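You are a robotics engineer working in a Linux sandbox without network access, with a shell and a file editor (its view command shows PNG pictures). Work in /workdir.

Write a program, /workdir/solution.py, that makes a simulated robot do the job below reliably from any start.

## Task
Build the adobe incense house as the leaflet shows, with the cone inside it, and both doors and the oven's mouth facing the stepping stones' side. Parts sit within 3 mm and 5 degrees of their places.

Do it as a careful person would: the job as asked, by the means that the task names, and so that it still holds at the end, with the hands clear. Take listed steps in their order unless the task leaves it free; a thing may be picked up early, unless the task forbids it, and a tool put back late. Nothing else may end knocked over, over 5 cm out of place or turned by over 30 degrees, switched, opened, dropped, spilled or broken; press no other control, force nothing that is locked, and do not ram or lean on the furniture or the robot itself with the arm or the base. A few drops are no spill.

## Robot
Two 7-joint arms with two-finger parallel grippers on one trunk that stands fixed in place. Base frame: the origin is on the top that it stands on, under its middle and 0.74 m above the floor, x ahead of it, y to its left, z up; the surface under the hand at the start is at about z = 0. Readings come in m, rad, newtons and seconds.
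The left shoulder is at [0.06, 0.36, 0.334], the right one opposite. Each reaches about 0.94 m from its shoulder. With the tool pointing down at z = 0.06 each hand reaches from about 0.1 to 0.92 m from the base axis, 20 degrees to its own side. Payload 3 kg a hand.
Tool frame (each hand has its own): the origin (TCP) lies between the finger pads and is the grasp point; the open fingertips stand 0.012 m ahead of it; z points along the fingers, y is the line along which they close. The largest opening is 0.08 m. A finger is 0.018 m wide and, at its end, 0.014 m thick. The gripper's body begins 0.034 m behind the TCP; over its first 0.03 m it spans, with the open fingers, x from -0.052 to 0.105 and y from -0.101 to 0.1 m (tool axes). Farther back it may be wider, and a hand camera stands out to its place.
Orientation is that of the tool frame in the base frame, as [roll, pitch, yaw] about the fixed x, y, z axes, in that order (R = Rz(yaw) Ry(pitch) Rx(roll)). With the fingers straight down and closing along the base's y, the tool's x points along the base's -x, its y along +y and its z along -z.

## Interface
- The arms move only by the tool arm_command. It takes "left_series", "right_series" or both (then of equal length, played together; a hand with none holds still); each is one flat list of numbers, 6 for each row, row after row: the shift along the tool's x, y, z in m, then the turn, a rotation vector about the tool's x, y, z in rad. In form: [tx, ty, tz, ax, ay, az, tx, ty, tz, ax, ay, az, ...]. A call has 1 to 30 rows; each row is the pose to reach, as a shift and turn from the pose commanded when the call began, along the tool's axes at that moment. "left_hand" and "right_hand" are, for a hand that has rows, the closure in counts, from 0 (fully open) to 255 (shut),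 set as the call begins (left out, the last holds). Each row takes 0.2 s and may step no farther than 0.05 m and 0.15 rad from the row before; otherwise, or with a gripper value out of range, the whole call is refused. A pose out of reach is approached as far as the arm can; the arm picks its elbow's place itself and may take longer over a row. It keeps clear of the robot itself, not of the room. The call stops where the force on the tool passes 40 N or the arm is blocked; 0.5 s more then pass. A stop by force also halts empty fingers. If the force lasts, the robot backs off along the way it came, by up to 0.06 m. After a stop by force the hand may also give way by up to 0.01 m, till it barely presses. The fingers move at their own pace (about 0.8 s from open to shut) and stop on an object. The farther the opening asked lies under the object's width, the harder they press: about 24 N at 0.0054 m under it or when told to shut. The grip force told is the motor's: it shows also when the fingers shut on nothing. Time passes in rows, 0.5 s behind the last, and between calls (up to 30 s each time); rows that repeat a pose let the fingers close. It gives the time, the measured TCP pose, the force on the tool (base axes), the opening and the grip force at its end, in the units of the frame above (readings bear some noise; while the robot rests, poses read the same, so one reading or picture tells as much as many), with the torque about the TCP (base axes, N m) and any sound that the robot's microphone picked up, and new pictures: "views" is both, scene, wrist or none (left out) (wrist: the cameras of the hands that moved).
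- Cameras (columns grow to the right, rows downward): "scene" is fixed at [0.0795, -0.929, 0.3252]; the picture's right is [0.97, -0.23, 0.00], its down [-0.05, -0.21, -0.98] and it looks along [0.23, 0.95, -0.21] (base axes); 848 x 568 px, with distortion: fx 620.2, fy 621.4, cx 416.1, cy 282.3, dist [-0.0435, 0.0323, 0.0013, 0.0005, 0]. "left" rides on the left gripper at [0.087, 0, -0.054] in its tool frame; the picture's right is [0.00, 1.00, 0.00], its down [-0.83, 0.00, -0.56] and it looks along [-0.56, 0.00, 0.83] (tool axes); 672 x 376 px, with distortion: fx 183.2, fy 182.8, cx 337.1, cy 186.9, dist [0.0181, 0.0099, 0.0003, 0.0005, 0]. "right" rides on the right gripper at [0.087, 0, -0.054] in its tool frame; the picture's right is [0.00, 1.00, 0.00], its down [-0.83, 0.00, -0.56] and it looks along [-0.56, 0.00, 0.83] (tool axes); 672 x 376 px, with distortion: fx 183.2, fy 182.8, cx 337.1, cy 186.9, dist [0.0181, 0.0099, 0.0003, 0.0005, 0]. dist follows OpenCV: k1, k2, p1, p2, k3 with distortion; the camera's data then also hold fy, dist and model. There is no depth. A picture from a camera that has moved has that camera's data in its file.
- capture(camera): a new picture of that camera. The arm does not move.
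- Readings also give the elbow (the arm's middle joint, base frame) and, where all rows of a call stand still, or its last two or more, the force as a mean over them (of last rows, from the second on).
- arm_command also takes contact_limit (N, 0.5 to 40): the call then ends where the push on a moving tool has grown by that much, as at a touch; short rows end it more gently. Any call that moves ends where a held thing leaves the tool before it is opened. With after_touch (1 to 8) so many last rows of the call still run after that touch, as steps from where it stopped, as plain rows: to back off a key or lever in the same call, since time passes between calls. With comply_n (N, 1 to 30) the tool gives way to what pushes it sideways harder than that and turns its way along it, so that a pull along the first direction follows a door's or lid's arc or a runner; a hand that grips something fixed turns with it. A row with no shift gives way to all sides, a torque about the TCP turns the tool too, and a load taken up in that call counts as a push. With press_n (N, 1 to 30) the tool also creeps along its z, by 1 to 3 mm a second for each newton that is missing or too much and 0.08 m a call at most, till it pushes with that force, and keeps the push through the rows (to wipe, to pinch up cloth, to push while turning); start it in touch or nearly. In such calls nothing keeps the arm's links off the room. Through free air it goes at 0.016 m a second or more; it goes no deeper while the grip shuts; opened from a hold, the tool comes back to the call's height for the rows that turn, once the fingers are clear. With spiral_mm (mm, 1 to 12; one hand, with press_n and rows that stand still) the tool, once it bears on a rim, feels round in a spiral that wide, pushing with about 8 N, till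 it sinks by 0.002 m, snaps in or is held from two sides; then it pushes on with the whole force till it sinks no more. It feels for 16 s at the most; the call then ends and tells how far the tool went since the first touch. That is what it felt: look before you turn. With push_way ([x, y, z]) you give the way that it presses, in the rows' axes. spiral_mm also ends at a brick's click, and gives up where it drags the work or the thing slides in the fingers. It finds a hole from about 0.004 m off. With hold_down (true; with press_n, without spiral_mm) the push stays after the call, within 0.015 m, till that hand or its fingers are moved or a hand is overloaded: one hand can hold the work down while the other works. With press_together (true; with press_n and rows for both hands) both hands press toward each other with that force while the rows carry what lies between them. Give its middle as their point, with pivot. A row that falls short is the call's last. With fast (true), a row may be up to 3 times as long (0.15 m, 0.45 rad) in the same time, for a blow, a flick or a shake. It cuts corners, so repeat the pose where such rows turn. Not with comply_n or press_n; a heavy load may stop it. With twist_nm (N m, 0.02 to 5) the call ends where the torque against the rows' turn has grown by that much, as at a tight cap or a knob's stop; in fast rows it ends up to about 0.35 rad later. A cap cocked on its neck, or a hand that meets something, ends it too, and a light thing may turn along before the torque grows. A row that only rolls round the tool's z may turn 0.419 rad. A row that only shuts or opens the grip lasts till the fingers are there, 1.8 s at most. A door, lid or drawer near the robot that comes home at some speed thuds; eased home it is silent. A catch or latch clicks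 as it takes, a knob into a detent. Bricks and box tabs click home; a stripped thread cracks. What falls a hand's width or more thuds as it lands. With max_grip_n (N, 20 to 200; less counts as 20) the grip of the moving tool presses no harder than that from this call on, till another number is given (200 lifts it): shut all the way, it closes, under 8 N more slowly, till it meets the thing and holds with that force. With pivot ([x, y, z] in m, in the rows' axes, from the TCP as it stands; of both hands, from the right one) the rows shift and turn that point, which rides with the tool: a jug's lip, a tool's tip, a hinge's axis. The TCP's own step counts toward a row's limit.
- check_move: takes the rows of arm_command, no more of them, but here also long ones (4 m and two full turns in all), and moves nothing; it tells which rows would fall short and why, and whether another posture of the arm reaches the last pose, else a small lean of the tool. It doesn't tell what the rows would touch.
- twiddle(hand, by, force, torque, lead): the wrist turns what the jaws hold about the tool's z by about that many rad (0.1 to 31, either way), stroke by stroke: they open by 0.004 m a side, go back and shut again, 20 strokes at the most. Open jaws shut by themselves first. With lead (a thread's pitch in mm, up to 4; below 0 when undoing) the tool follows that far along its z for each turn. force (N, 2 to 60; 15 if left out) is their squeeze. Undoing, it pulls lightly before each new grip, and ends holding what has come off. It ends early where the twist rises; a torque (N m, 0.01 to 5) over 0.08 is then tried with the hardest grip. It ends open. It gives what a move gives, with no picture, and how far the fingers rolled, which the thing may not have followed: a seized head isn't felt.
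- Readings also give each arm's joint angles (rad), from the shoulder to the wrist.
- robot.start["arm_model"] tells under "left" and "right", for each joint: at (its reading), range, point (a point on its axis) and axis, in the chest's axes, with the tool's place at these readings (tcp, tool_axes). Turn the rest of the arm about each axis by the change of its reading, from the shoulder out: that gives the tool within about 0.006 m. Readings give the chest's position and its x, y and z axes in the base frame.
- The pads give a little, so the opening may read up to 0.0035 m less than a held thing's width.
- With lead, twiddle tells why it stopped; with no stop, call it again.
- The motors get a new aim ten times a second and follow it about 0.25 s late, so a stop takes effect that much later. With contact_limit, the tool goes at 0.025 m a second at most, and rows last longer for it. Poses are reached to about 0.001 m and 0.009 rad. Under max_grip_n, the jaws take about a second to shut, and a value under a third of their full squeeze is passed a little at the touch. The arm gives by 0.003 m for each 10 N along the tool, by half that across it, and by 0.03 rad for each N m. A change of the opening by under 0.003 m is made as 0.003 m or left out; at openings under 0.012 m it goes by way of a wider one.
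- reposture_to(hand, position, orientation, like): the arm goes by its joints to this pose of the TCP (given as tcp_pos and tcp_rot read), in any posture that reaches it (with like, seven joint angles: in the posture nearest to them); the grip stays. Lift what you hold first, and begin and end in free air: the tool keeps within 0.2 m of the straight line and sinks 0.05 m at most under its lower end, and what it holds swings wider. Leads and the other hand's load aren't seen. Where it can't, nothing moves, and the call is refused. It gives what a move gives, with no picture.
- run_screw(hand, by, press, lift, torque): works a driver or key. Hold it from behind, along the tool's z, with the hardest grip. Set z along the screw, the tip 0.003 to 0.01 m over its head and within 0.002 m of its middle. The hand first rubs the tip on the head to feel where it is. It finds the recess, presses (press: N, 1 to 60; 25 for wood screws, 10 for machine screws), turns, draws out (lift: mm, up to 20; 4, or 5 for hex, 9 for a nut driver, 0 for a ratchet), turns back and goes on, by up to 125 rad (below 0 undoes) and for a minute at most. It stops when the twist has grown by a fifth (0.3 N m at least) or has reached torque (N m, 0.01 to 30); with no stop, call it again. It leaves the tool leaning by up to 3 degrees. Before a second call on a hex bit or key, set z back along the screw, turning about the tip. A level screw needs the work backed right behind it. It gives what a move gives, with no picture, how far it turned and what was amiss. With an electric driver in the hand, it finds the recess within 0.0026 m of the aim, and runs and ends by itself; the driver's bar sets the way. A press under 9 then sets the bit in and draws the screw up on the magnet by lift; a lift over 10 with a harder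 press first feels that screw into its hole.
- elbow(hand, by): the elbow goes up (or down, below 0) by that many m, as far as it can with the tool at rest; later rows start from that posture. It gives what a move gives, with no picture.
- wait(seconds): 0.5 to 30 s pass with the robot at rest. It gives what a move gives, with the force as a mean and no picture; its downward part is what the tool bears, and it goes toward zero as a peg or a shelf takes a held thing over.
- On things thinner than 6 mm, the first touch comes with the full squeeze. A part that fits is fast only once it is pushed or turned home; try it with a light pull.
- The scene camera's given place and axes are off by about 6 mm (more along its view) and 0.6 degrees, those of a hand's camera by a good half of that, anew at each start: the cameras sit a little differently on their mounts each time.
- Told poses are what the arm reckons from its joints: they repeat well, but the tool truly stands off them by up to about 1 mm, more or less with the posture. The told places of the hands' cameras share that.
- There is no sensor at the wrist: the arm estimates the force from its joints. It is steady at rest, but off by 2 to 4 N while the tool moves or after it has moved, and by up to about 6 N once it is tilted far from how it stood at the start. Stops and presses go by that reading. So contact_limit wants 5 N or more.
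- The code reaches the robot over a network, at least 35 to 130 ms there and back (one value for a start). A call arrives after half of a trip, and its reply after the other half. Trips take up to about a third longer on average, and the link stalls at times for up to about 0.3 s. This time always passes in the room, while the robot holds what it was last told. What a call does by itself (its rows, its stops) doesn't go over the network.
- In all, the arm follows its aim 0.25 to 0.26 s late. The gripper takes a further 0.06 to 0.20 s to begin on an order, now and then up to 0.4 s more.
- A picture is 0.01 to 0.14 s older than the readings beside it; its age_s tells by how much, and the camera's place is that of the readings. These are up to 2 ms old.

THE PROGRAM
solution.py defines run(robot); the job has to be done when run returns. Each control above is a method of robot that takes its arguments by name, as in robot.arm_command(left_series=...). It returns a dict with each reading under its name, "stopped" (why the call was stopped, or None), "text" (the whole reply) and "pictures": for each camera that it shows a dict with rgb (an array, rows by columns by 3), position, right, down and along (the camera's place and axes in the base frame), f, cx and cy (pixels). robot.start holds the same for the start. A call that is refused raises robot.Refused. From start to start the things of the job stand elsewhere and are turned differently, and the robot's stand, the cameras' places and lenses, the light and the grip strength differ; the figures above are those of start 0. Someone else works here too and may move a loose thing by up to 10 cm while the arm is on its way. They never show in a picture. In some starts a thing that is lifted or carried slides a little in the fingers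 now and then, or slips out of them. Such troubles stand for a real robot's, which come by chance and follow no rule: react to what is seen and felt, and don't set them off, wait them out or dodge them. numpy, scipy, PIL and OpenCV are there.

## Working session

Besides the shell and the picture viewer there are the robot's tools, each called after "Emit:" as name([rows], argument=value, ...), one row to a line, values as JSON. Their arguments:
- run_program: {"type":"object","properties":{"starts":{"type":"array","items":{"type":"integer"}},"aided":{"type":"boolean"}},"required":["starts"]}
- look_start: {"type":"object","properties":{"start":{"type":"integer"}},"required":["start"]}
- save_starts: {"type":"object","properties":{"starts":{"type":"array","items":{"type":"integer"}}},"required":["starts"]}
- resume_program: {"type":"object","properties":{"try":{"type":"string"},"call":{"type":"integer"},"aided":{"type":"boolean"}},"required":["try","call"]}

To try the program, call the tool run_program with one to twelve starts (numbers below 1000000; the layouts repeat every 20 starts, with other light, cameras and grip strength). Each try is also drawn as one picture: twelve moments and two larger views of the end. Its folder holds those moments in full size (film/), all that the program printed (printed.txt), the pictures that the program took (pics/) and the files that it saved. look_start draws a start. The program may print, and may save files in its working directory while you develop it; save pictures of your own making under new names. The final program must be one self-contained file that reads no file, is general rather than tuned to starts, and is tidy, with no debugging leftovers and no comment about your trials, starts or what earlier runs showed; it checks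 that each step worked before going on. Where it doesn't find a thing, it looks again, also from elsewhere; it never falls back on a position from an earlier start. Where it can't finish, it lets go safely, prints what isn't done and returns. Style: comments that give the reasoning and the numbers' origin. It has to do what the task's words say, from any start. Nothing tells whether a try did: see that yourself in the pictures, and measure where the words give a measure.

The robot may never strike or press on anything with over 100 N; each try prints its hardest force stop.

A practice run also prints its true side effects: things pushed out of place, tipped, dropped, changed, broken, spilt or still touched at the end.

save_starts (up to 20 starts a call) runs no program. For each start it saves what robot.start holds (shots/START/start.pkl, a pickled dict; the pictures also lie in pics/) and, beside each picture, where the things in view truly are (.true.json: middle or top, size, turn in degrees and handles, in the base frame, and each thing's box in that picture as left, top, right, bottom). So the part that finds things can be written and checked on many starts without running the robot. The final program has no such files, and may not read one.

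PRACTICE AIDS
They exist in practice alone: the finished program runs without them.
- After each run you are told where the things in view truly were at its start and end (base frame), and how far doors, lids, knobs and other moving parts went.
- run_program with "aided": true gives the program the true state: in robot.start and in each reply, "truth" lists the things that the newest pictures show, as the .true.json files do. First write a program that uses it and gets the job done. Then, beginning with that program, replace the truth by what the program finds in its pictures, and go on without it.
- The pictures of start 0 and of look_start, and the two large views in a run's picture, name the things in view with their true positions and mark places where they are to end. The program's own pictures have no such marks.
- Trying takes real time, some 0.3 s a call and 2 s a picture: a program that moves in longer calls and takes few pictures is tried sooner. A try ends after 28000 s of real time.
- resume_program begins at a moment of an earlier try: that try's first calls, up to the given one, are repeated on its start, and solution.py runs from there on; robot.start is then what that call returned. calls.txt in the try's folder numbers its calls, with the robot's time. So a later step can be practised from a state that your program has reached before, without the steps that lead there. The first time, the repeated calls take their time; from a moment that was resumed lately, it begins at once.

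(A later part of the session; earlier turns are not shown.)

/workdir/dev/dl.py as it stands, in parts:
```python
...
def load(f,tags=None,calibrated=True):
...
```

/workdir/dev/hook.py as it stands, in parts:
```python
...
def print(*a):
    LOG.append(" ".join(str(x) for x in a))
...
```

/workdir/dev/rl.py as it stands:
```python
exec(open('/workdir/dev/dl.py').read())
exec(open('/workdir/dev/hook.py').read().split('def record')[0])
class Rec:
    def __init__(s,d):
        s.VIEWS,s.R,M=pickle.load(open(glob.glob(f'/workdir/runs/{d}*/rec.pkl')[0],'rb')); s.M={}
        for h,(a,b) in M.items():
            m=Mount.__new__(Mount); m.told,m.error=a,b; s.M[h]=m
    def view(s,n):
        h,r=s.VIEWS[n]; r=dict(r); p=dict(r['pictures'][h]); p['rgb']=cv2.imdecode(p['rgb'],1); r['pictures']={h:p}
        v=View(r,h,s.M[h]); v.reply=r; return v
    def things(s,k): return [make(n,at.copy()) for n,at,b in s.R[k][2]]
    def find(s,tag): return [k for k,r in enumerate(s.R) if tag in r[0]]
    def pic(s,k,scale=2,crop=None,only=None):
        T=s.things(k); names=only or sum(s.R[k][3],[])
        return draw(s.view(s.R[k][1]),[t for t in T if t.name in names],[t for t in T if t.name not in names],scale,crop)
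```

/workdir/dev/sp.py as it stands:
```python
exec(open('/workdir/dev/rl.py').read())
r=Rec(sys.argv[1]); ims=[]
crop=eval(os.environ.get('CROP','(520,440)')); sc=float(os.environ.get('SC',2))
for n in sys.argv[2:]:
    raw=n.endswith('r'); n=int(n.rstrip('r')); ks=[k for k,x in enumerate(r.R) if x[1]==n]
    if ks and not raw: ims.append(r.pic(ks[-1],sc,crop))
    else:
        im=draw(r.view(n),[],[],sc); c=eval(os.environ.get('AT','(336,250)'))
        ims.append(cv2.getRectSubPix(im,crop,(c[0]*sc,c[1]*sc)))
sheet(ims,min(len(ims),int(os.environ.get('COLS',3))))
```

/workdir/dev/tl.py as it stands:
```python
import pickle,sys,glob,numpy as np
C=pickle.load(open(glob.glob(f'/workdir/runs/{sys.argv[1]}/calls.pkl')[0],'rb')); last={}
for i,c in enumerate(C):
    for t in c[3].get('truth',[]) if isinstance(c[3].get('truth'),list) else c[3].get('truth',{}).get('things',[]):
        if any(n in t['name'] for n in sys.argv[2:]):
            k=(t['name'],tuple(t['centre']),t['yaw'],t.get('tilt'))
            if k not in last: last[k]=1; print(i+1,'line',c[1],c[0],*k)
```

Emit:
run_program(starts=[72,74,75,77,78,91,96,102], aided=true)

```text
start 72: the program ran to its end; ended at 3090 s after 1701 calls; force stops 0; side effects: none; picture: runs/023_start72/film.png
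truly, at the start (base frame, m): clay yard plinth middle [0.303, -0.084, 0.007], turned -95.0 degrees; door wall middle [0.369, 0.14, 0.042], turned -98.0 degrees; plain wall middle [0.413, 0.134, 0.042], turned -98.0 degrees; short wall middle [0.462, 0.163, 0.042], turned -98.0 degrees; short wall middle [0.451, 0.092, 0.042], turned -98.0 degrees; roof beam middle [0.234, -0.266, 0.019], turned 27.0 degrees; roof beam middle [0.251, -0.3, 0.019], turned 27.0 degrees; roof beam middle [0.268, -0.334, 0.019], turned 27.0 degrees; flat roof middle [0.425, -0.376, 0.011], turned 8.0 degrees; upper room middle [0.178, -0.012, 0.016], turned 35.0 degrees; chimney pot middle [0.471, -0.192, 0.013], turned -150.0 degrees; incense holder middle [0.29, 0.067, 0.008], turned 76.0 degrees; incense cone middle [0.3, 0.116, 0.016], turned 10.0 degrees; dome oven middle [0.43, -0.096, 0.02], turned 35.0 degrees; clay cactus middle [0.416, -0.251, 0.034], turned -13.0 degrees; adobe house leaflet middle [0.622, -0.107, 0.133], turned -87.0 degrees
truly, at the end (base frame, m): clay yard plinth middle [0.303, -0.084, 0.007], turned -95.0 degrees; door wall middle [0.287, -0.047, 0.041], turned -95.0 degrees; plain wall middle [0.352, -0.053, 0.041], turned -95.0 degrees; short wall middle [0.324, 0.001, 0.041], turned 176.0 degrees; short wall middle [0.241, 0.161, 0.033], turned -155.0 degrees; roof beam middle [0.322, -0.024, 0.059], turned -5.0 degrees; roof beam middle [0.317, -0.077, 0.059], turned -5.0 degrees; roof beam middle [0.32, -0.05, 0.059], turned -5.0 degrees; flat roof middle [0.32, -0.05, 0.074], turned -95.0 degrees; upper room middle [0.322, -0.032, 0.087], turned -95.0 degrees; chimney pot middle [0.321, -0.077, 0.084], turned -94.0 degrees; incense holder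 middle [0.32, -0.05, 0.015], turned 75.0 degrees; incense cone middle [0.321, -0.05, 0.031], turned 21.0 degrees; dome oven middle [0.38, 0.32, 0.02], turned -35.0 degrees; clay cactus middle [0.416, -0.251, 0.034], turned -13.0 degrees; extruder leaflet middle [0.634, -0.725, 0.133], turned -90.0 degrees
real 4127 cpu 525 seated 11 troubles ['the dome oven met something above its place.'] ['Not done: right wall, dome oven, cactus.']

start 74: the program ran to its end; ended at 1233 s after 707 calls; force stops 0; side effects: none; picture: runs/023_start74/film.png
truly, at the start (base frame, m): clay yard plinth middle [0.258, 0.011, 0.007], turned -81.0 degrees; door wall middle [0.283, 0.304, 0.042], turned -94.0 degrees; plain wall middle [0.327, 0.301, 0.042], turned -94.0 degrees; short wall middle [0.374, 0.333, 0.042], turned -94.0 degrees; short wall middle [0.368, 0.261, 0.042], turned -94.0 degrees; roof beam middle [0.236, -0.187, 0.019], turned -11.0 degrees; roof beam middle [0.228, -0.224, 0.019], turned -11.0 degrees; roof beam middle [0.221, -0.262, 0.019], turned -11.0 degrees; flat roof middle [0.408, -0.014, 0.011], turned -90.0 degrees; upper room middle [0.428, -0.16, 0.016], turned 44.0 degrees; chimney pot middle [0.481, 0.07, 0.013], turned 34.0 degrees; incense holder middle [0.41, 0.133, 0.008], turned -166.0 degrees; incense cone middle [0.493, 0.159, 0.016], turned 128.0 degrees; dome oven middle [0.324, -0.286, 0.02], turned -30.0 degrees; clay cactus middle [0.522, -0.328, 0.034], turned 155.0 degrees; adobe house leaflet middle [0.634, 0.02, 0.133], turned -90.0 degrees
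truly, at the end (base frame, m): clay yard plinth middle [0.258, 0.011, 0.007], turned -81.0 degrees; door wall middle [0.233, 0.044, 0.041], turned -81.0 degrees; plain wall middle [0.298, 0.054, 0.041], turned -80.0 degrees; short wall middle [0.274, -0.001, 0.041], turned -171.0 degrees; short wall middle [0.257, 0.1, 0.041], turned -171.0 degrees; roof beam middle [0.262, 0.075, 0.059], turned 10.0 degrees; roof beam middle [0.268, 0.023, 0.059], turned 9.0 degrees; roof beam middle [0.265, 0.049, 0.059], turned 9.0 degrees; flat roof middle [0.265, 0.049, 0.074], turned -81.0 degrees; upper room middle [0.261, 0.067, 0.087], turned -81.0 degrees; chimney pot middle [0.273, 0.023, 0.084], turned -45.0 degrees; dome oven middle [0.238, -0.058, 0.027], turned -75.0 degrees; clay cactus middle [0.303, -0.05, 0.041], turned -80.0 degrees; candle middle [0.347, 0.709, 0.04], turned -90.0 degrees; candle middle [0.347, 0.761, 0.04], turned -90.0 degrees; extruder leaflet middle [0.634, -0.625, 0.133], turned -90.0 degrees
real 1748 cpu 135 seated 14 troubles [] []

start 75: the program ran to its end; ended at 1155 s after 689 calls; force stops 0; side effects: none; picture: runs/023_start75/film.png
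truly, at the start (base frame, m): clay yard plinth middle [0.258, 0.008, 0.007], turned -103.0 degrees; door wall middle [0.262, 0.224, 0.042], turned -79.0 degrees; plain wall middle [0.305, 0.233, 0.042], turned -79.0 degrees; short wall middle [0.341, 0.277, 0.042], turned -79.0 degrees; short wall middle [0.355, 0.206, 0.042], turned -79.0 degrees; roof beam middle [0.169, -0.152, 0.019], turned -11.0 degrees; roof beam middle [0.162, -0.19, 0.019], turned -11.0 degrees; roof beam middle [0.154, -0.227, 0.019], turned -11.0 degrees; flat roof middle [0.3, -0.177, 0.011], turned -90.0 degrees; upper room middle [0.173, 0.168, 0.016], turned 109.0 degrees; chimney pot middle [0.396, -0.011, 0.013], turned -115.0 degrees; incense holder middle [0.071, 0.219, 0.008], turned -59.0 degrees; incense cone middle [0.246, 0.349, 0.016], turned 22.0 degrees; dome oven middle [0.38, -0.209, 0.02], turned 169.0 degrees; clay cactus middle [0.317, -0.275, 0.034], turned -145.0 degrees; adobe house leaflet middle [0.543, 0.037, 0.133], turned -90.0 degrees
truly, at the end (base frame, m): clay yard plinth middle [0.258, 0.008, 0.007], turned -103.0 degrees; door wall middle [0.247, 0.046, 0.041], turned -103.0 degrees; plain wall middle [0.312, 0.032, 0.041], turned -103.0 degrees; short wall middle [0.268, -0.009, 0.041], turned -13.0 degrees; short wall middle [0.29, 0.089, 0.041], turned -13.0 degrees; roof beam middle [0.285, 0.064, 0.059], turned -13.0 degrees; roof beam middle [0.272, 0.013, 0.059], turned -13.0 degrees; roof beam middle [0.278, 0.039, 0.059], turned -13.0 degrees; flat roof middle [0.279, 0.04, 0.074], turned -102.0 degrees; upper room middle [0.283, 0.057, 0.087], turned -102.0 degrees; chimney pot middle [0.278, 0.012, 0.084], turned 160.0 degrees; dome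 oven middle [0.214, -0.05, 0.027], turned -103.0 degrees; clay cactus middle [0.276, -0.067, 0.041], turned -99.0 degrees; extruder leaflet middle [0.534, -0.625, 0.133], turned -90.0 degrees; screw block middle [0.36, -0.795, 0.018], turned -90.0 degrees; candle middle [0.247, 0.709, 0.04], turned -90.0 degrees
real 1587 cpu 118 seated 14 troubles [] []

start 77: the program ran to its end; ended at 1569 s after 923 calls; force stops 0; side effects: none; picture: runs/023_start77/film.png
truly, at the start (base frame, m): clay yard plinth middle [0.303, -0.1, 0.007], turned -89.0 degrees; door wall middle [0.301, 0.181, 0.042], turned -70.0 degrees; plain wall middle [0.343, 0.196, 0.042], turned -70.0 degrees; short wall middle [0.372, 0.245, 0.042], turned -70.0 degrees; short wall middle [0.396, 0.177, 0.042], turned -70.0 degrees; roof beam middle [0.352, -0.287, 0.019], turned 15.0 degrees; roof beam middle [0.361, -0.323, 0.019], turned 15.0 degrees; roof beam middle [0.371, -0.36, 0.019], turned 15.0 degrees; flat roof middle [0.495, -0.364, 0.011], turned 23.0 degrees; upper room middle [0.121, 0.027, 0.016], turned 150.0 degrees; chimney pot middle [0.129, -0.204, 0.013], turned -16.0 degrees; incense holder middle [0.202, 0.067, 0.008], turned 94.0 degrees; incense cone middle [0.234, 0.208, 0.016], turned 101.0 degrees; dome oven middle [0.425, -0.037, 0.02], turned -70.0 degrees; clay cactus middle [0.476, -0.134, 0.034], turned -65.0 degrees; slotted drying block middle [0.343, 0.196, 0.008], turned -70.0 degrees
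truly, at the end (base frame, m): clay yard plinth middle [0.303, -0.1, 0.007], turned -89.0 degrees; door wall middle [0.284, -0.065, 0.041], turned -89.0 degrees; plain wall middle [0.35, -0.063, 0.041], turned -89.0 degrees; short wall middle [0.317, -0.114, 0.041], turned 1.0 degrees; short wall middle [0.315, -0.013, 0.041], turned 1.0 degrees; roof beam middle [0.316, -0.09, 0.059], turned 2.0 degrees; roof beam middle [0.316, -0.038, 0.059], turned 0.0 degrees; roof beam middle [0.315, -0.064, 0.059], turned 1.0 degrees; flat roof middle [0.317, -0.064, 0.074], turned -90.0 degrees; upper room middle [0.317, -0.046, 0.087], turned -90.0 degrees; chimney pot middle [0.321, -0.092, 0.084], turned -31.0 degrees; dome oven middle [0.273, -0.167, 0.027], turned -90.0 degrees; clay cactus middle [0.337, -0.168, 0.041], turned -88.0 degrees; extruder leaflet middle [0.634, -0.725, 0.133], turned -90.0 degrees; candle middle [0.347, 0.661, 0.04], turned -90.0 degrees; candle middle [0.347, 0.609, 0.04], turned -90.0 degrees
real 2081 cpu 199 seated 14 troubles ['the roof is not where it was seen.', 'the chimney is no longer in its place.'] []

start 78: the program ran to its end; ended at 1431 s after 855 calls; force stops 0; side effects: none; picture: runs/023_start78/film.png
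truly, at the start (base frame, m): clay yard plinth middle [0.225, -0.057, 0.007], turned 74.0 degrees; door wall middle [0.365, 0.146, 0.042], turned -53.0 degrees; plain wall middle [0.4, 0.172, 0.042], turned -53.0 degrees; short wall middle [0.414, 0.227, 0.042], turned -53.0 degrees; short wall middle [0.457, 0.17, 0.042], turned -53.0 degrees; roof beam middle [0.283, -0.27, 0.019], turned 34.0 degrees; roof beam middle [0.304, -0.302, 0.019], turned 34.0 degrees; roof beam middle [0.326, -0.333, 0.019], turned 34.0 degrees; flat roof middle [0.461, -0.21, 0.011], turned 64.0 degrees; upper room middle [0.439, -0.104, 0.016], turned 46.0 degrees; chimney pot middle [0.25, 0.094, 0.013], turned -68.0 degrees; incense holder middle [0.369, -0.078, 0.008], turned -104.0 degrees; incense cone middle [0.259, 0.179, 0.016], turned -13.0 degrees; dome oven middle [0.46, -0.015, 0.02], turned -82.0 degrees; clay cactus middle [0.441, -0.326, 0.034], turned 35.0 degrees; extruder barrel middle [0.435, -0.47, 0.05], turned -90.0 degrees
truly, at the end (base frame, m): clay yard plinth middle [0.225, -0.057, 0.007], turned 74.0 degrees; door wall middle [0.233, -0.097, 0.041], turned 75.0 degrees; plain wall middle [0.17, -0.079, 0.041], turned -105.0 degrees; short wall middle [0.188, -0.137, 0.041], turned -15.0 degrees; short wall middle [0.215, -0.039, 0.041], turned -15.0 degrees; roof beam middle [0.195, -0.114, 0.059], turned -16.0 degrees; roof beam middle [0.209, -0.063, 0.059], turned -16.0 degrees; roof beam middle [0.205, -0.089, 0.059], turned -16.0 degrees; flat roof middle [0.461, -0.21, 0.011], turned 64.0 degrees; upper room middle [0.439, -0.104, 0.016], turned 46.0 degrees; chimney pot middle [0.25, 0.094, 0.013], turned -68.0 degrees; incense holder middle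 [0.202, -0.088, 0.015], turned -94.0 degrees; dome oven middle [0.46, -0.015, 0.02], turned -82.0 degrees; clay cactus middle [0.441, -0.326, 0.034], turned 35.0 degrees; extruder leaflet middle [0.634, -0.725, 0.133], turned -90.0 degrees; coil die middle [0.424, -0.56, 0.023], turned -90.0 degrees
real 1902 cpu 184 seated 8 troubles ['the holder is not where it was seen.', 'no arm can take the beam where it is.', 'no arm can take the beam where it is.', 'no arm can take the beam where it is.', 'no arm can take the beam where it is.', 'no arm can take the beam where it is.'] ['Not done: middle beam, flat roof, upper room, chimney pot, dome oven, cactus.']

start 91: the program ran to its end; ended at 1773 s after 1054 calls; force stops 0; side effects: none; picture: runs/023_start91/film.png
truly, at the start (base frame, m): clay yard plinth middle [0.192, -0.044, 0.007], turned -176.0 degrees; door wall middle [0.38, 0.164, 0.042], turned -105.0 degrees; plain wall middle [0.423, 0.153, 0.042], turned -105.0 degrees; short wall middle [0.475, 0.177, 0.042], turned -105.0 degrees; short wall middle [0.457, 0.107, 0.042], turned -105.0 degrees; roof beam middle [0.216, -0.21, 0.019], turned 18.0 degrees; roof beam middle [0.228, -0.246, 0.019], turned 18.0 degrees; roof beam middle [0.24, -0.282, 0.019], turned 18.0 degrees; flat roof middle [0.448, -0.183, 0.011], turned -128.0 degrees; upper room middle [0.368, -0.073, 0.016], turned 115.0 degrees; chimney pot middle [0.332, -0.013, 0.013], turned 4.0 degrees; incense holder middle [0.306, 0.166, 0.008], turned 12.0 degrees; incense cone middle [0.533, 0.225, 0.016], turned 168.0 degrees; dome oven middle [0.433, 0.024, 0.02], turned 144.0 degrees; clay cactus middle [0.477, -0.089, 0.034], turned 107.0 degrees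; extruder barrel middle [0.435, -0.47, 0.05], turned -90.0 degrees
truly, at the end (base frame, m): clay yard plinth middle [0.192, -0.044, 0.007], turned -176.0 degrees; door wall middle [0.227, -0.023, 0.041], turned -176.0 degrees; plain wall middle [0.232, -0.089, 0.041], turned -176.0 degrees; short wall middle [0.178, -0.059, 0.041], turned -86.0 degrees; short wall middle [0.279, -0.052, 0.041], turned -86.0 degrees; roof beam middle [0.23, -0.057, 0.059], turned -86.0 degrees; roof beam middle [0.255, -0.054, 0.059], turned -85.0 degrees; roof beam middle [0.203, -0.057, 0.059], turned 93.0 degrees; flat roof middle [0.228, -0.057, 0.074], turned -176.0 degrees; upper room middle [0.246, -0.056, 0.087], turned -177.0 degrees; chimney pot middle [0.202, -0.063, 0.084], turned 8.0 degrees; dome oven middle [0.124, -0.018, 0.027], turned -175.0 degrees; clay cactus middle [0.127, -0.082, 0.041], turned -177.0 degrees; extruder leaflet middle [0.634, -0.725, 0.133], turned -90.0 degrees; coil die middle [0.424, -0.56, 0.023], turned -90.0 degrees; star die middle [0.36, -0.56, 0.023], turned -90.0 degrees
real 2331 cpu 199 seated 14 troubles ['the beam is not where it was seen.'] []

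start 96: the program ran to its end; ended at 1215 s after 762 calls; force stops 0; side effects: none; picture: runs/023_start96/film.png
truly, at the start (base frame, m): clay yard plinth middle [0.247, -0.026, 0.007], turned -1.0 degrees; door wall middle [0.388, 0.279, 0.042], turned -121.0 degrees; plain wall middle [0.426, 0.256, 0.042], turned -121.0 degrees; short wall middle [0.482, 0.264, 0.042], turned -121.0 degrees; short wall middle [0.445, 0.202, 0.042], turned -121.0 degrees; roof beam middle [0.287, -0.173, 0.019], turned -19.0 degrees; roof beam middle [0.275, -0.209, 0.019], turned -19.0 degrees; roof beam middle [0.262, -0.244, 0.019], turned -19.0 degrees; flat roof middle [0.414, -0.215, 0.011], turned -22.0 degrees; upper room middle [0.281, 0.244, 0.016], turned -57.0 degrees; chimney pot middle [0.486, 0.009, 0.013], turned 98.0 degrees; incense holder middle [0.499, -0.069, 0.008], turned -22.0 degrees; incense cone middle [0.269, 0.144, 0.016], turned 69.0 degrees; dome oven middle [0.393, 0.107, 0.02], turned -67.0 degrees; clay cactus middle [0.409, -0.048, 0.034], turned -159.0 degrees; adobe house leaflet middle [0.639, 0.019, 0.133], turned -91.0 degrees
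truly, at the end (base frame, m): clay yard plinth middle [0.246, -0.026, 0.007], turned -1.0 degrees; door wall middle [0.21, -0.044, 0.041], turned -1.0 degrees; plain wall middle [0.211, 0.022, 0.041], turned 179.0 degrees; short wall middle [0.261, -0.012, 0.041], turned -91.0 degrees; short wall middle [0.16, -0.011, 0.041], turned -91.0 degrees; roof beam middle [0.184, -0.011, 0.059], turned -91.0 degrees; roof beam middle [0.237, -0.012, 0.059], turned 89.0 degrees; roof beam middle [0.211, -0.011, 0.059], turned -91.0 degrees; flat roof middle [0.414, -0.215, 0.011], turned -22.0 degrees; upper room middle [0.281, 0.244, 0.016], turned -57.0 degrees; chimney pot middle [0.486, 0.009, 0.013], turned 98.0 degrees; dome oven middle [0.393, 0.107, 0.02], turned -67.0 degrees; clay cactus middle [0.409, -0.048, 0.034], turned -159.0 degrees; extruder leaflet middle [0.634, -0.625, 0.133], turned -90.0 degrees; screw block middle [0.46, -0.795, 0.018], turned -90.0 degrees; drilled painting block middle [0.275, 0.735, 0.009], turned -90.0 degrees
real 1633 cpu 155 seated 8 troubles ['no arm can take the beam where it is.', 'no arm can take the beam where it is.', 'no arm can take the beam where it is.', 'no arm can take the beam where it is.', 'no arm can take the beam where it is.', 'no arm can take the beam where it is.'] ['Not done: middle beam, flat roof, upper room, chimney pot, dome oven, cactus.']

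start 102: the program ran to its end; ended at 2776 s after 1579 calls; force stops 0; side effects: none; picture: runs/023_start102/film.png
truly, at the start (base frame, m): clay yard plinth middle [0.21, -0.13, 0.007], turned -92.0 degrees; door wall middle [0.276, 0.073, 0.042], turned -91.0 degrees; plain wall middle [0.32, 0.073, 0.042], turned -91.0 degrees; short wall middle [0.365, 0.109, 0.042], turned -91.0 degrees; short wall middle [0.364, 0.037, 0.042], turned -91.0 degrees; roof beam middle [0.249, -0.302, 0.019], turned -32.0 degrees; roof beam middle [0.228, -0.334, 0.019], turned -32.0 degrees; roof beam middle [0.208, -0.366, 0.019], turned -32.0 degrees; flat roof middle [0.359, -0.305, 0.011], turned -98.0 degrees; upper room middle [0.377, -0.07, 0.016], turned -6.0 degrees; chimney pot middle [0.356, -0.396, 0.013], turned 63.0 degrees; incense holder middle [0.174, 0.099, 0.008], turned -76.0 degrees; incense cone middle [0.11, -0.113, 0.016], turned 104.0 degrees; dome oven middle [0.073, -0.242, 0.02], turned 69.0 degrees; clay cactus middle [0.057, -0.13, 0.034], turned 120.0 degrees; adobe house leaflet middle [0.526, -0.23, 0.133], turned -87.0 degrees
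truly, at the end (base frame, m): clay yard plinth middle [0.209, -0.13, 0.007], turned -92.0 degrees; door wall middle [0.191, -0.093, 0.041], turned -92.0 degrees; plain wall middle [0.258, -0.095, 0.041], turned -92.0 degrees; short wall middle [0.223, -0.146, 0.041], turned 178.0 degrees; short wall middle [0.226, -0.043, 0.041], turned 178.0 degrees; roof beam middle [0.225, -0.068, 0.059], turned -1.0 degrees; roof beam middle [0.224, -0.12, 0.059], turned 177.0 degrees; roof beam middle [0.224, -0.094, 0.059], turned -2.0 degrees; flat roof middle [0.224, -0.095, 0.074], turned -92.0 degrees; upper room middle [0.225, -0.076, 0.087], turned -92.0 degrees; chimney pot middle [0.227, -0.122, 0.084], turned 137.0 degrees; dome oven middle [0.2, 0.202, 0.02], turned -122.0 degrees; clay cactus middle [0.4, 0.26, 0.034], turned -91.0 degrees; extruder leaflet middle [0.534, -0.775, 0.133], turned -90.0 degrees; coil die middle [0.324, -0.61, 0.023], turned -90.0 degrees; extruder barrel middle [0.335, -0.52, 0.05], turned -90.0 degrees
real 3330 cpu 384 seated 12 troubles ['something is on the spot meant for the oven.', "the oven is out of the left arm's reach.", "the oven is out of the left arm's reach.", 'the oven is not where it was seen.'] ['Not done: dome oven, cactus.']
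```

```bash
cd /workdir && for s in 78 96; do echo "--- $s"; awk '/== middle beam/{c++} c==1{print NR": "$0}' runs/023_start$s/log.txt | grep -v "newest\|posture" | cut -c1-180 | tail -24; done
```

```text
--- 78
317:      held 0.80 [0.2 -0.0 0.1 0.0 -0.0 0.0]
318:      track #104 0.93 0.76 0.87 0.57 0.70 0.89 MOVED [-3.1 -0.2 6.3 -0.0 15.2 -0.0]
319:      house #104 | plinth 623 0.89 [0.1 0.4 0.0 0.2 -0.0 -0.0]
320:      guides  | door wall 176 0.85 [-0.0 -0.1 -0.0 -0.0 0.0 -0.1] | plain wall 34 1.00 [0.2 0.0 -0.0 -0.0 0.0 -0.1]
321:      track #105 0.85 0.85 
322:      house #105 | plinth 687 0.89 [0.1 -0.0 -0.1 0.0 -0.1 -0.1]
323:      guides  | door wall 235 0.91 [-0.0 -0.2 -0.0 -0.0 0.0 -0.1] | plain wall 47 0.98 [0.0 -0.0 0.0 0.0 -0.0 -0.1]
324:      feel [0.4 -0.5 -0.1 -0.0 -0.5 0.0] False [1.6, 0.8, 0.1] 0.0088
325:      track #106 0.71 0.51 0.71 0.74 0.63 0.81 MOVED [0.2 0.0 0.0 -0.0 -1.2 0.0]
326:      house #106 | plinth 698 0.89 [-0.2 -0.1 -0.0 -0.0 -0.1 0.0]
327:      guides  | door wall 259 0.95 [-0.0 -0.2 -0.0 -0.0 0.0 0.0] | plain wall 27 0.81 [0.2 0.0 -0.0 -0.0 -0.0 -0.1]
328:      trim [-0.4 0.2 -0.2 0.1 -0.3 -0.3]
329:       call 546 arm_command stopped in row 23 (left hand): the force on the tool changed by as much as was asked; the commanded pose now lies on the row's line, as far along as
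330:      feel [-0.1 -0.2 5.4 -0.1 0.1 0.0] True [1.1, -0.7, -0.5] 0.0088
331:    lowered middle beam: 3.9 mm left (0, 0) 0.0
332:      track #107 0.77 0.56 0.77 0.59 0.73 0.72 MOVED [0.5 -0.0 0.0 -0.0 -3.8 0.0]
333:      low #107
334:      trim [-0.3 0.3 -0.2 -0.1 -0.2 0.2]
335:      feel [0.3 -0.4 2.3 -0.1 -0.5 0.2] False [0.6, 1.1, 4.5] 0.0088
336:    lowered middle beam: 0.8 mm left (-0.8, 0) 0.0
337:      house #108 | plinth 677 0.83 [-0.2 0.0 0.1 -0.1 -0.2 -0.1]
338:      seated #108 | beam 57 0.86 [-1.6 -0.0 -0.0 -0.0 0.2 -0.7]
339:    seated middle beam: 1.05 [-3.2 0.0 -0.1 0.2 0.1 -0.7]
340: The middle beam sits too far off its place; setting it in anew.
--- 96
267:   plan beam left cost 3.5 [261.9 -244.6 29.0 -19.5 0.0 -0.0] [211.0 -10.9 68.4 -90.9 -0.0 0.2] 8 4 0.18
268:      measure beam #80 | beam 71 1.00 [0.9 -0.2 -0.1 0.0 0.0 -0.1]
270:      neighbour chimney 170 0.39
271:      measure beam #81 | beam 153 0.99 [-0.3 0.1 -0.0 0.0 0.0 0.1]
273:      feel [-0.5 1.1 -0.9 0.2 -0.5 0.1] False [-0.3, 0.0, 1.3] 0.0201
274:      measure beam #82 | beam 234 0.99 [0.5 -0.0 0.2 0.0 0.0 -0.0]
276:      trim [0.2 -0.1 0.4 0.2 0.2 0.0]
277:    grip beam 0.0089 25.9 [-0.4, -0.4, 0.4]
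278:      held 1.00 [-0.3 -0.0 0.0 -0.0 0.1 -0.0]
279:      track #84 0.98 0.98 
280:      house #84 | plinth 532 0.86 [-0.0 -0.4 -0.0 -0.1 -0.2 0.1]
281:      guides  | door wall 61 0.51 [-0.2 -0.0 -0.0 -0.0 -0.0 -0.1] | plain wall 129 0.95 [0.0 -0.1 -0.0 0.0 0.0 0.1]
282:      feel [-0.8 0.4 0.1 -0.0 -0.1 -0.2] False [0.1, -0.3, 0.2] 0.0089
283:      track #85 0.96 0.96 
284:      house #85 | plinth 589 0.89 [-0.2 -0.2 -0.0 -0.0 -0.1 -0.1]
285:      guides  | door wall 65 0.54 [-0.1 0.2 -0.0 -0.0 0.0 0.1] | plain wall 168 0.93 [0.0 -0.1 -0.0 0.0 -0.0 -0.0]
286:      trim [-0.1 -0.2 0.0 0.1 -0.0 -0.1]
287:       call 460 arm_command stopped in row 4 (left hand): the force on the tool changed by as much as was asked; the commanded pose now lies on the row's line, as far along as 
288:      feel [0.2 -0.5 1.5 0.1 0.1 -0.1] True [0.7, -0.2, 1.5] 0.0089
289:    lowered middle beam: 0.0 mm left (0, 0) 0.0
290:      house #86 | plinth 566 0.83 [0.1 0.5 -0.0 0.1 -0.2 0.2]
291:      seated #86 | beam 53 0.87 [3.1 -0.0 0.0 0.0 0.2 0.1]
292:    seated middle beam: 1.34 [-4.0 -0.6 -0.0 0.3 0.3 -180.0]
293: The middle beam sits too far off its place; setting it in anew.
```

```bash
cd /workdir && for s in 72 102; do echo "--- $s"; awk '/== dome oven/{f=1} f{print NR": "$0}' runs/023_start$s/log.txt | grep "==\|  plan \|check:\|Looking\|registered\|heading\|lowered\|left its\|MOVED" | cut -c1-170 | head -42; done
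```

```text
--- 72
373: == dome oven 969.0
374:   heading oven 2 [429.8 -96.6 0.3 -0.0 -0.0 24.2]
382:   heading oven 84 [428.8 -96.6 0.9 -0.0 0.0 34.7]
386:   plan oven left cost 7.5 [428.3 -95.8 30.6 5.1 -18.0 -0.0] [266.1 -147.9 37.2 -125.0 -18.1 -0.0] 7 4 0.18
401: Looking again: the dome oven met something above its place.
402: == dome oven 1048.1
418:   has left its base: short wall
448:   registered short wall [314.7 -100.9 19.3 -5.3 -124.8 124.8] plinth False
449: == right wall 1197.9
450:   plan short wall left cost 24.2 [311.6 -137.0 30.6 -274.9 36.0 0.0] [233.5 150.7 36.2 -124.9 -54.0 -0.0] 8 5 0.18
461:      track #138 1.00 0.82 0.87 0.08 0.30 0.83 MOVED [0.4 -0.0 0.6 0.0 1.3 -0.0]
477:   registered short wall [239.4 158.5 0.0 -0.0 0.0 145.0] None False
478: == right wall 1356.1
479:   plan short wall right cost 4.0 [239.4 158.5 49.0 145.0 -0.0 -0.0] [260.0 280.0 49.0 145.1 0.0 0.0] 8 3 0.18
498: == right wall 1440.0
499:   plan short wall right cost 3.0 [260.4 280.6 48.9 145.1 0.0 -0.0] [240.0 140.0 49.0 115.1 0.0 0.0] 8 3 0.18
518: == right wall 1514.3
519:   plan short wall right cost 3.8 [240.5 140.4 48.9 85.4 -0.0 -0.0] [260.0 280.0 49.0 115.1 0.0 0.0] 8 3 0.18
538: == right wall 1588.4
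539:   plan short wall right cost 2.9 [259.2 280.4 49.0 115.2 -0.0 -0.0] [240.0 140.0 49.0 115.1 0.0 0.0] 8 3 0.18
558: == right wall 1672.5
559:   plan short wall right cost 3.6 [240.5 140.5 48.8 25.1 0.0 -0.0] [240.0 260.0 49.0 115.1 0.0 0.0] 8 4 0.18
577: == right wall 1749.0
578:   plan short wall right cost 2.1 [239.1 260.8 48.9 144.9 0.0 -0.0] [220.0 140.0 49.0 145.1 0.0 0.0] 8 3 0.18
581:    check: right 4/8 [239.3 260.2 110.2 224.7 -15.0 0.0] the arm would meet the robot's body short by 0.0 m and 0.087 rad
582:    check: right 4/8 [239.3 260.2 110.2 64.7 -15.0 0.0] the arm would meet the robot's body short by 0.0 m and 0.262 rad
599: == right wall 1821.9
600:   plan short wall right cost 3.4 [219.8 140.9 48.9 115.4 0.0 0.0] [260.0 280.0 49.0 115.1 0.0 0.0] 8 3 0.18
619: == right wall 1901.9
620:   plan short wall right cost 2.8 [259.5 280.1 48.8 115.1 0.0 -0.0] [240.0 140.0 49.0 175.1 0.0 0.0] 8 3 0.18
639: == right wall 1983.3
640:   plan short wall right cost 4.2 [239.9 139.8 48.9 54.8 0.0 -0.0] [440.0 -80.0 49.0 25.1 0.0 0.0] 8 4 0.18
658: == right wall 2061.0
659:   plan short wall right cost 3.1 [260.1 280.5 48.9 175.2 0.0 0.0] [240.0 160.0 49.0 205.1 0.0 0.0] 8 3 0.18
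677: == right wall 2136.4
678:   plan short wall right cost 3.4 [239.8 160.1 48.9 175.1 0.0 -0.0] [260.0 280.0 49.0 175.1 0.0 0.0] 8 3 0.18
697: == right wall 2215.1
698:   plan short wall right cost 2.8 [258.6 281.0 48.9 144.8 0.0 -0.0] [240.0 140.0 49.0 85.1 0.0 0.0] 8 3 0.18
717: == right wall 2300.3
718:   plan short wall right cost 3.9 [241.1 140.6 48.9 85.5 -0.0 -0.0] [260.0 280.0 49.0 145.1 0.0 0.0] 8 3 0.18
736: == right wall 2379.5
737:   plan short wall right cost 3.0 [259.8 280.5 48.8 145.4 0.0 0.0] [240.0 140.0 49.0 145.1 0.0 0.0] 8 3 0.18
--- 102
379: == dome oven 962.6
380:   heading oven 78 [72.5 -243.0 0.4 0.0 -0.0 71.1]
381:    check: left 17/21 [90.8 -189.4 180.0 -108.9 30.0 -0.0] the arm would meet the robot's body short by 0.011 m and 0.0 rad
382:    check: left 17/21 [89.6 -193.0 180.0 -108.9 30.0 -0.0] the arm would meet the robot's body short by 0.023 m and 0.0 rad
383:    check: right 15/17 [74.9 -235.9 25.0 251.1 30.0 -0.0] the arm would meet the robot's body short by 0.092 m and 0.0 rad
384:    check: right 15/17 [74.9 -235.9 31.5 251.1 30.0 -0.0] the arm would meet the robot's body short by 0.091 m and 0.0 rad
385:    check: left 10/20 [192.5 76.1 231.5 -97.7 25.8 -0.0] joint 2, 4 at its end (1 is at the shoulder) short by 0.054 m and 0.052 rad
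386:    check: right 15/16 [75.1 -235.4 43.6 251.1 36.0 -0.0] joint 4, 7 at its end (1 is at the shoulder) short by 0.007 m and 0.0 rad
387:   plan cactus left cost 4.7 [57.2 -130.3 54.4 -241.1 0.0 0.0] [440.0 320.0 54.0 -92.1 0.0 0.0] 8 6 0.25
406: == dome oven 1055.5
407:   heading oven 82 [72.5 -243.0 0.4 0.0 0.0 71.2]
408:    check: left 9/20 [241.8 136.6 244.2 -75.5 19.2 -0.1] joint 2, 4 at its end (1 is at the shoulder) short by 0.033 m and 0.017 rad
409:    check: left 17/21 [90.7 -189.4 180.0 -108.8 30.0 -0.0] the arm would meet the robot's body short by 0.021 m and 0.0 rad
410:    check: right 15/17 [74.9 -235.9 25.0 251.2 30.0 -0.0] the arm would meet the robot's body short by 0.092 m and 0.0 rad
411:    check: left 9/20 [239.6 134.3 244.2 -75.5 19.2 -0.1] joint 2, 4 at its end (1 is at the shoulder) short by 0.034 m and 0.017 rad
412:    check: left 17/21 [89.5 -193.0 180.0 -108.8 30.0 -0.0] the arm would meet the robot's body short by 0.023 m and 0.0 rad
413:   plan oven right cost 20.0 [75.3 -234.8 31.1 71.2 -53.0 0.0] [275.4 252.6 30.6 237.9 -53.0 0.0] 6 5 0.18
425: Looking again: something is on the spot meant for the oven.
426: == dome oven 1108.3
427:      track #114 0.94 0.18 0.54 0.54 0.54 0.94 MOVED [-4.7 0.0 3.1 -0.0 8.7 -0.0]
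448: == dome oven 1202.5
449:   heading oven 0 [279.5 258.9 0.4 0.0 -0.0 -119.8]
456:   heading oven 144 [279.6 259.4 1.0 0.0 0.0 -121.4]
460:    check: left 9/12 [280.8 259.3 110.0 -121.2 -0.0 -0.0] joint 4 at its end (1 is at the shoulder) short by 0.029 m and 0.0 rad
461:   plan oven right cost 4.1 [280.8 259.3 21.8 118.8 0.0 -0.0] [200.0 200.0 21.5 147.9 0.0 0.0] 8 3 0.18
480: == dome oven 1321.1
481:   heading oven 0 [198.5 201.3 -0.1 0.0 0.0 -90.3]
488:   heading oven 127 [199.9 200.3 0.6 0.0 0.0 -93.3]
492:   plan oven right cost 4.6 [201.4 200.3 21.5 116.6 -0.0 -0.0] [280.0 300.0 21.5 117.9 0.0 0.0] 8 3 0.18
503:      track #144 0.92 0.73 0.92 MOVED [0.3 0.0 0.0 0.0 -4.4 -0.0]
511: == dome oven 1421.4
512:   heading oven 0 [280.2 300.7 -0.1 0.0 0.0 -120.7]
519:   heading oven 105 [280.2 299.6 0.6 0.0 0.0 -118.4]
523:   plan oven right cost 5.5 [280.9 299.5 21.5 135.8 0.0 -0.0] [200.0 220.0 21.5 102.9 0.0 0.0] 8 3 0.18
534:      track #153 0.94 0.78 0.82 0.73 0.78 0.77 MOVED [0.5 0.0 -0.1 -0.0 -6.5 0.0]
542: == dome oven 1530.0
543:   heading oven 0 [202.5 217.6 -0.1 -0.0 0.0 -90.3]
550:   heading oven 155 [203.3 217.5 0.7 -0.0 0.0 -93.0]
554:   plan oven right cost 4.1 [204.7 217.4 21.6 161.9 -0.0 -0.0] [320.0 220.0 21.5 162.9 0.0 0.0] 8 3 0.18
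557:    check: right 4/8 [202.3 217.6 111.2 241.7 0.0 0.0] the arm would meet the robot's body short by 0.0 m and 0.227 rad
558:    check: right 3/8 [203.0 217.6 111.2 221.7 -11.2 0.0] the arm would meet the robot's body short by 0.001 m and 0.279 rad
567:      track #162 0.95 0.78 0.79 0.72 0.71 0.83 MOVED [0.5 -0.0 -0.0 -0.0 -6.4 0.0]
```

```bash
cd /workdir && export OMP_NUM_THREADS=1 && sed -n 386,403p runs/023_start72/log.txt | cut -c1-200; python3 dev/tl.py 023_start72 "short wall" | tail -8 | head -4; grep -c . runs/023_start72/log.txt; python3 dev/err.py '023_start72' 2>&1 | tail -3
```

```text
  plan oven left cost 7.5 [428.3 -95.8 30.6 5.1 -18.0 -0.0] [266.1 -147.9 37.2 -125.0 -18.1 -0.0] 7 4 0.18
     measure oven #108 | oven 50 0.88 [2.2 -0.3 -0.0 0.0 -0.0 -0.0]
       newest 50 0.88
     measure oven #109 | oven 103 0.90 [-0.5 -0.2 0.6 -0.0 -0.0 0.0]
       newest 52 0.88
     feel [0.2 0.0 0.5 0.2 0.2 0.3] False [-1.0, 0.3, 1.4] 0.0518
     measure oven #110 | oven 187 0.86 [-0.0 0.2 0.9 -0.0 -0.0 0.0]
       newest 84 0.76
     trim [0.2 -0.2 0.3 0.2 0.2 0.3]
   grip oven 0.0396 43.2 [-1.0, 0.2, 1.5]
     held 0.63 [-0.1 0.1 -0.2 0.0 0.0 0.0]
     track #112 1.00 1.00 
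     house #112 | plinth 479 0.82 [-0.3 0.7 0.2 0.1 0.2 -0.0]
      call 645 arm_command stopped in row 21 (left hand): the force on the tool changed by as much as was asked; the commanded pose now lies on the row's line, as far along as the tool got []
     feel [-0.3 -0.3 6.9 -0.1 0.1 -0.1] True [-0.6, 0.5, 1.6] 0.0392
Looking again: the dome oven met something above its place.
== dome oven 1048.1
     track #113 0.97 0.97 
1648 line 888 arm_command short wall (0.259, 0.28, 0.045) 175.0 0
1651 line 890 arm_command short wall (0.261, 0.28, 0.033) 175.0 0
1652 line 892 arm_command short wall (0.261, 0.281, 0.033) 175.0 0
1684 line 907 arm_command short wall (0.261, 0.28, 0.046) 175.0 0
915
023_start72 #96  room       right  pitch   -0 err [-1.3  1.0  1.4] plinth [-0.8 -1.1  0.1] tilt 0/1
023_start72 #103 chimney    right  pitch   -0 err [ 0.9 -0.1  0.4] plinth [-1.0  0.7  0.3] tilt 0/0
023_start72 #112 oven       left   pitch  -18 err [-0.5 -0.1  1.1] plinth [ 0.7 -0.2  0.2] tilt 0/1
```

```bash
cd /workdir && export OMP_NUM_THREADS=1 && python3 dev/tl.py 023_start72 "short wall" | awk '$1>560 && $1<700' | head; python3 - <<'E'
import pickle
C=pickle.load(open('/workdir/runs/023_start72/calls.pkl','rb'))
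for i in range(638,652):
    c=C[i]; print(i+1,c[0],c[3].get('left_tcp_pos'),c[3].get('left_wrist_force'),c[3].get('left_ft_torque'),c[3].get('heard'))
E
SC=1.5 CROP="(700,520)" AT="(336,200)" COLS=2 python3 dev/sp.py 023_start72 112 113r 116r 122r
```

```text
639 check_move None None None None
640 arm_command [0.2817, -0.1435, 0.1809] [0.8, 3.0, -2.3] [-0.3, 0.13, 0.11] None
641 arm_command [0.2656, -0.1471, 0.1458] [-0.8, 1.2, -0.6] [-0.24, 0.0, -0.04] None
642 wait [0.2656, -0.1472, 0.1459] [-0.8, 1.2, -0.7] [-0.25, 0.0, -0.02] None
643 capture None None None None
644 arm_command [0.2665, -0.1484, 0.1463] [-1.6, 1.7, -1.4] [-0.16, -0.2, 0.0] None
645 arm_command [0.2663, -0.1481, 0.0555] [-0.6, 0.5, 1.6] [-0.19, -0.02, 0.03] None
646 arm_command [0.2663, -0.1482, 0.11] [-0.9, 0.8, -1.4] [-0.15, 0.12, 0.01] None
647 check_move None None None None
648 arm_command [0.3799, 0.3202, 0.147] [0.0, 0.8, -0.5] [0.01, 0.12, 0.06] None
649 arm_command [0.3807, 0.3197, 0.1463] [-0.2, 0.8, -0.8] [-0.04, 0.14, -0.01] None
650 wait [0.3806, 0.3197, 0.146] [-0.2, 0.7, -0.7] [-0.07, 0.13, -0.02] None
651 capture None None None None
652 arm_command [0.3796, 0.3197, 0.0425] [-1.8, 0.1, -0.5] [0.0, -0.08, 0.05] None
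```

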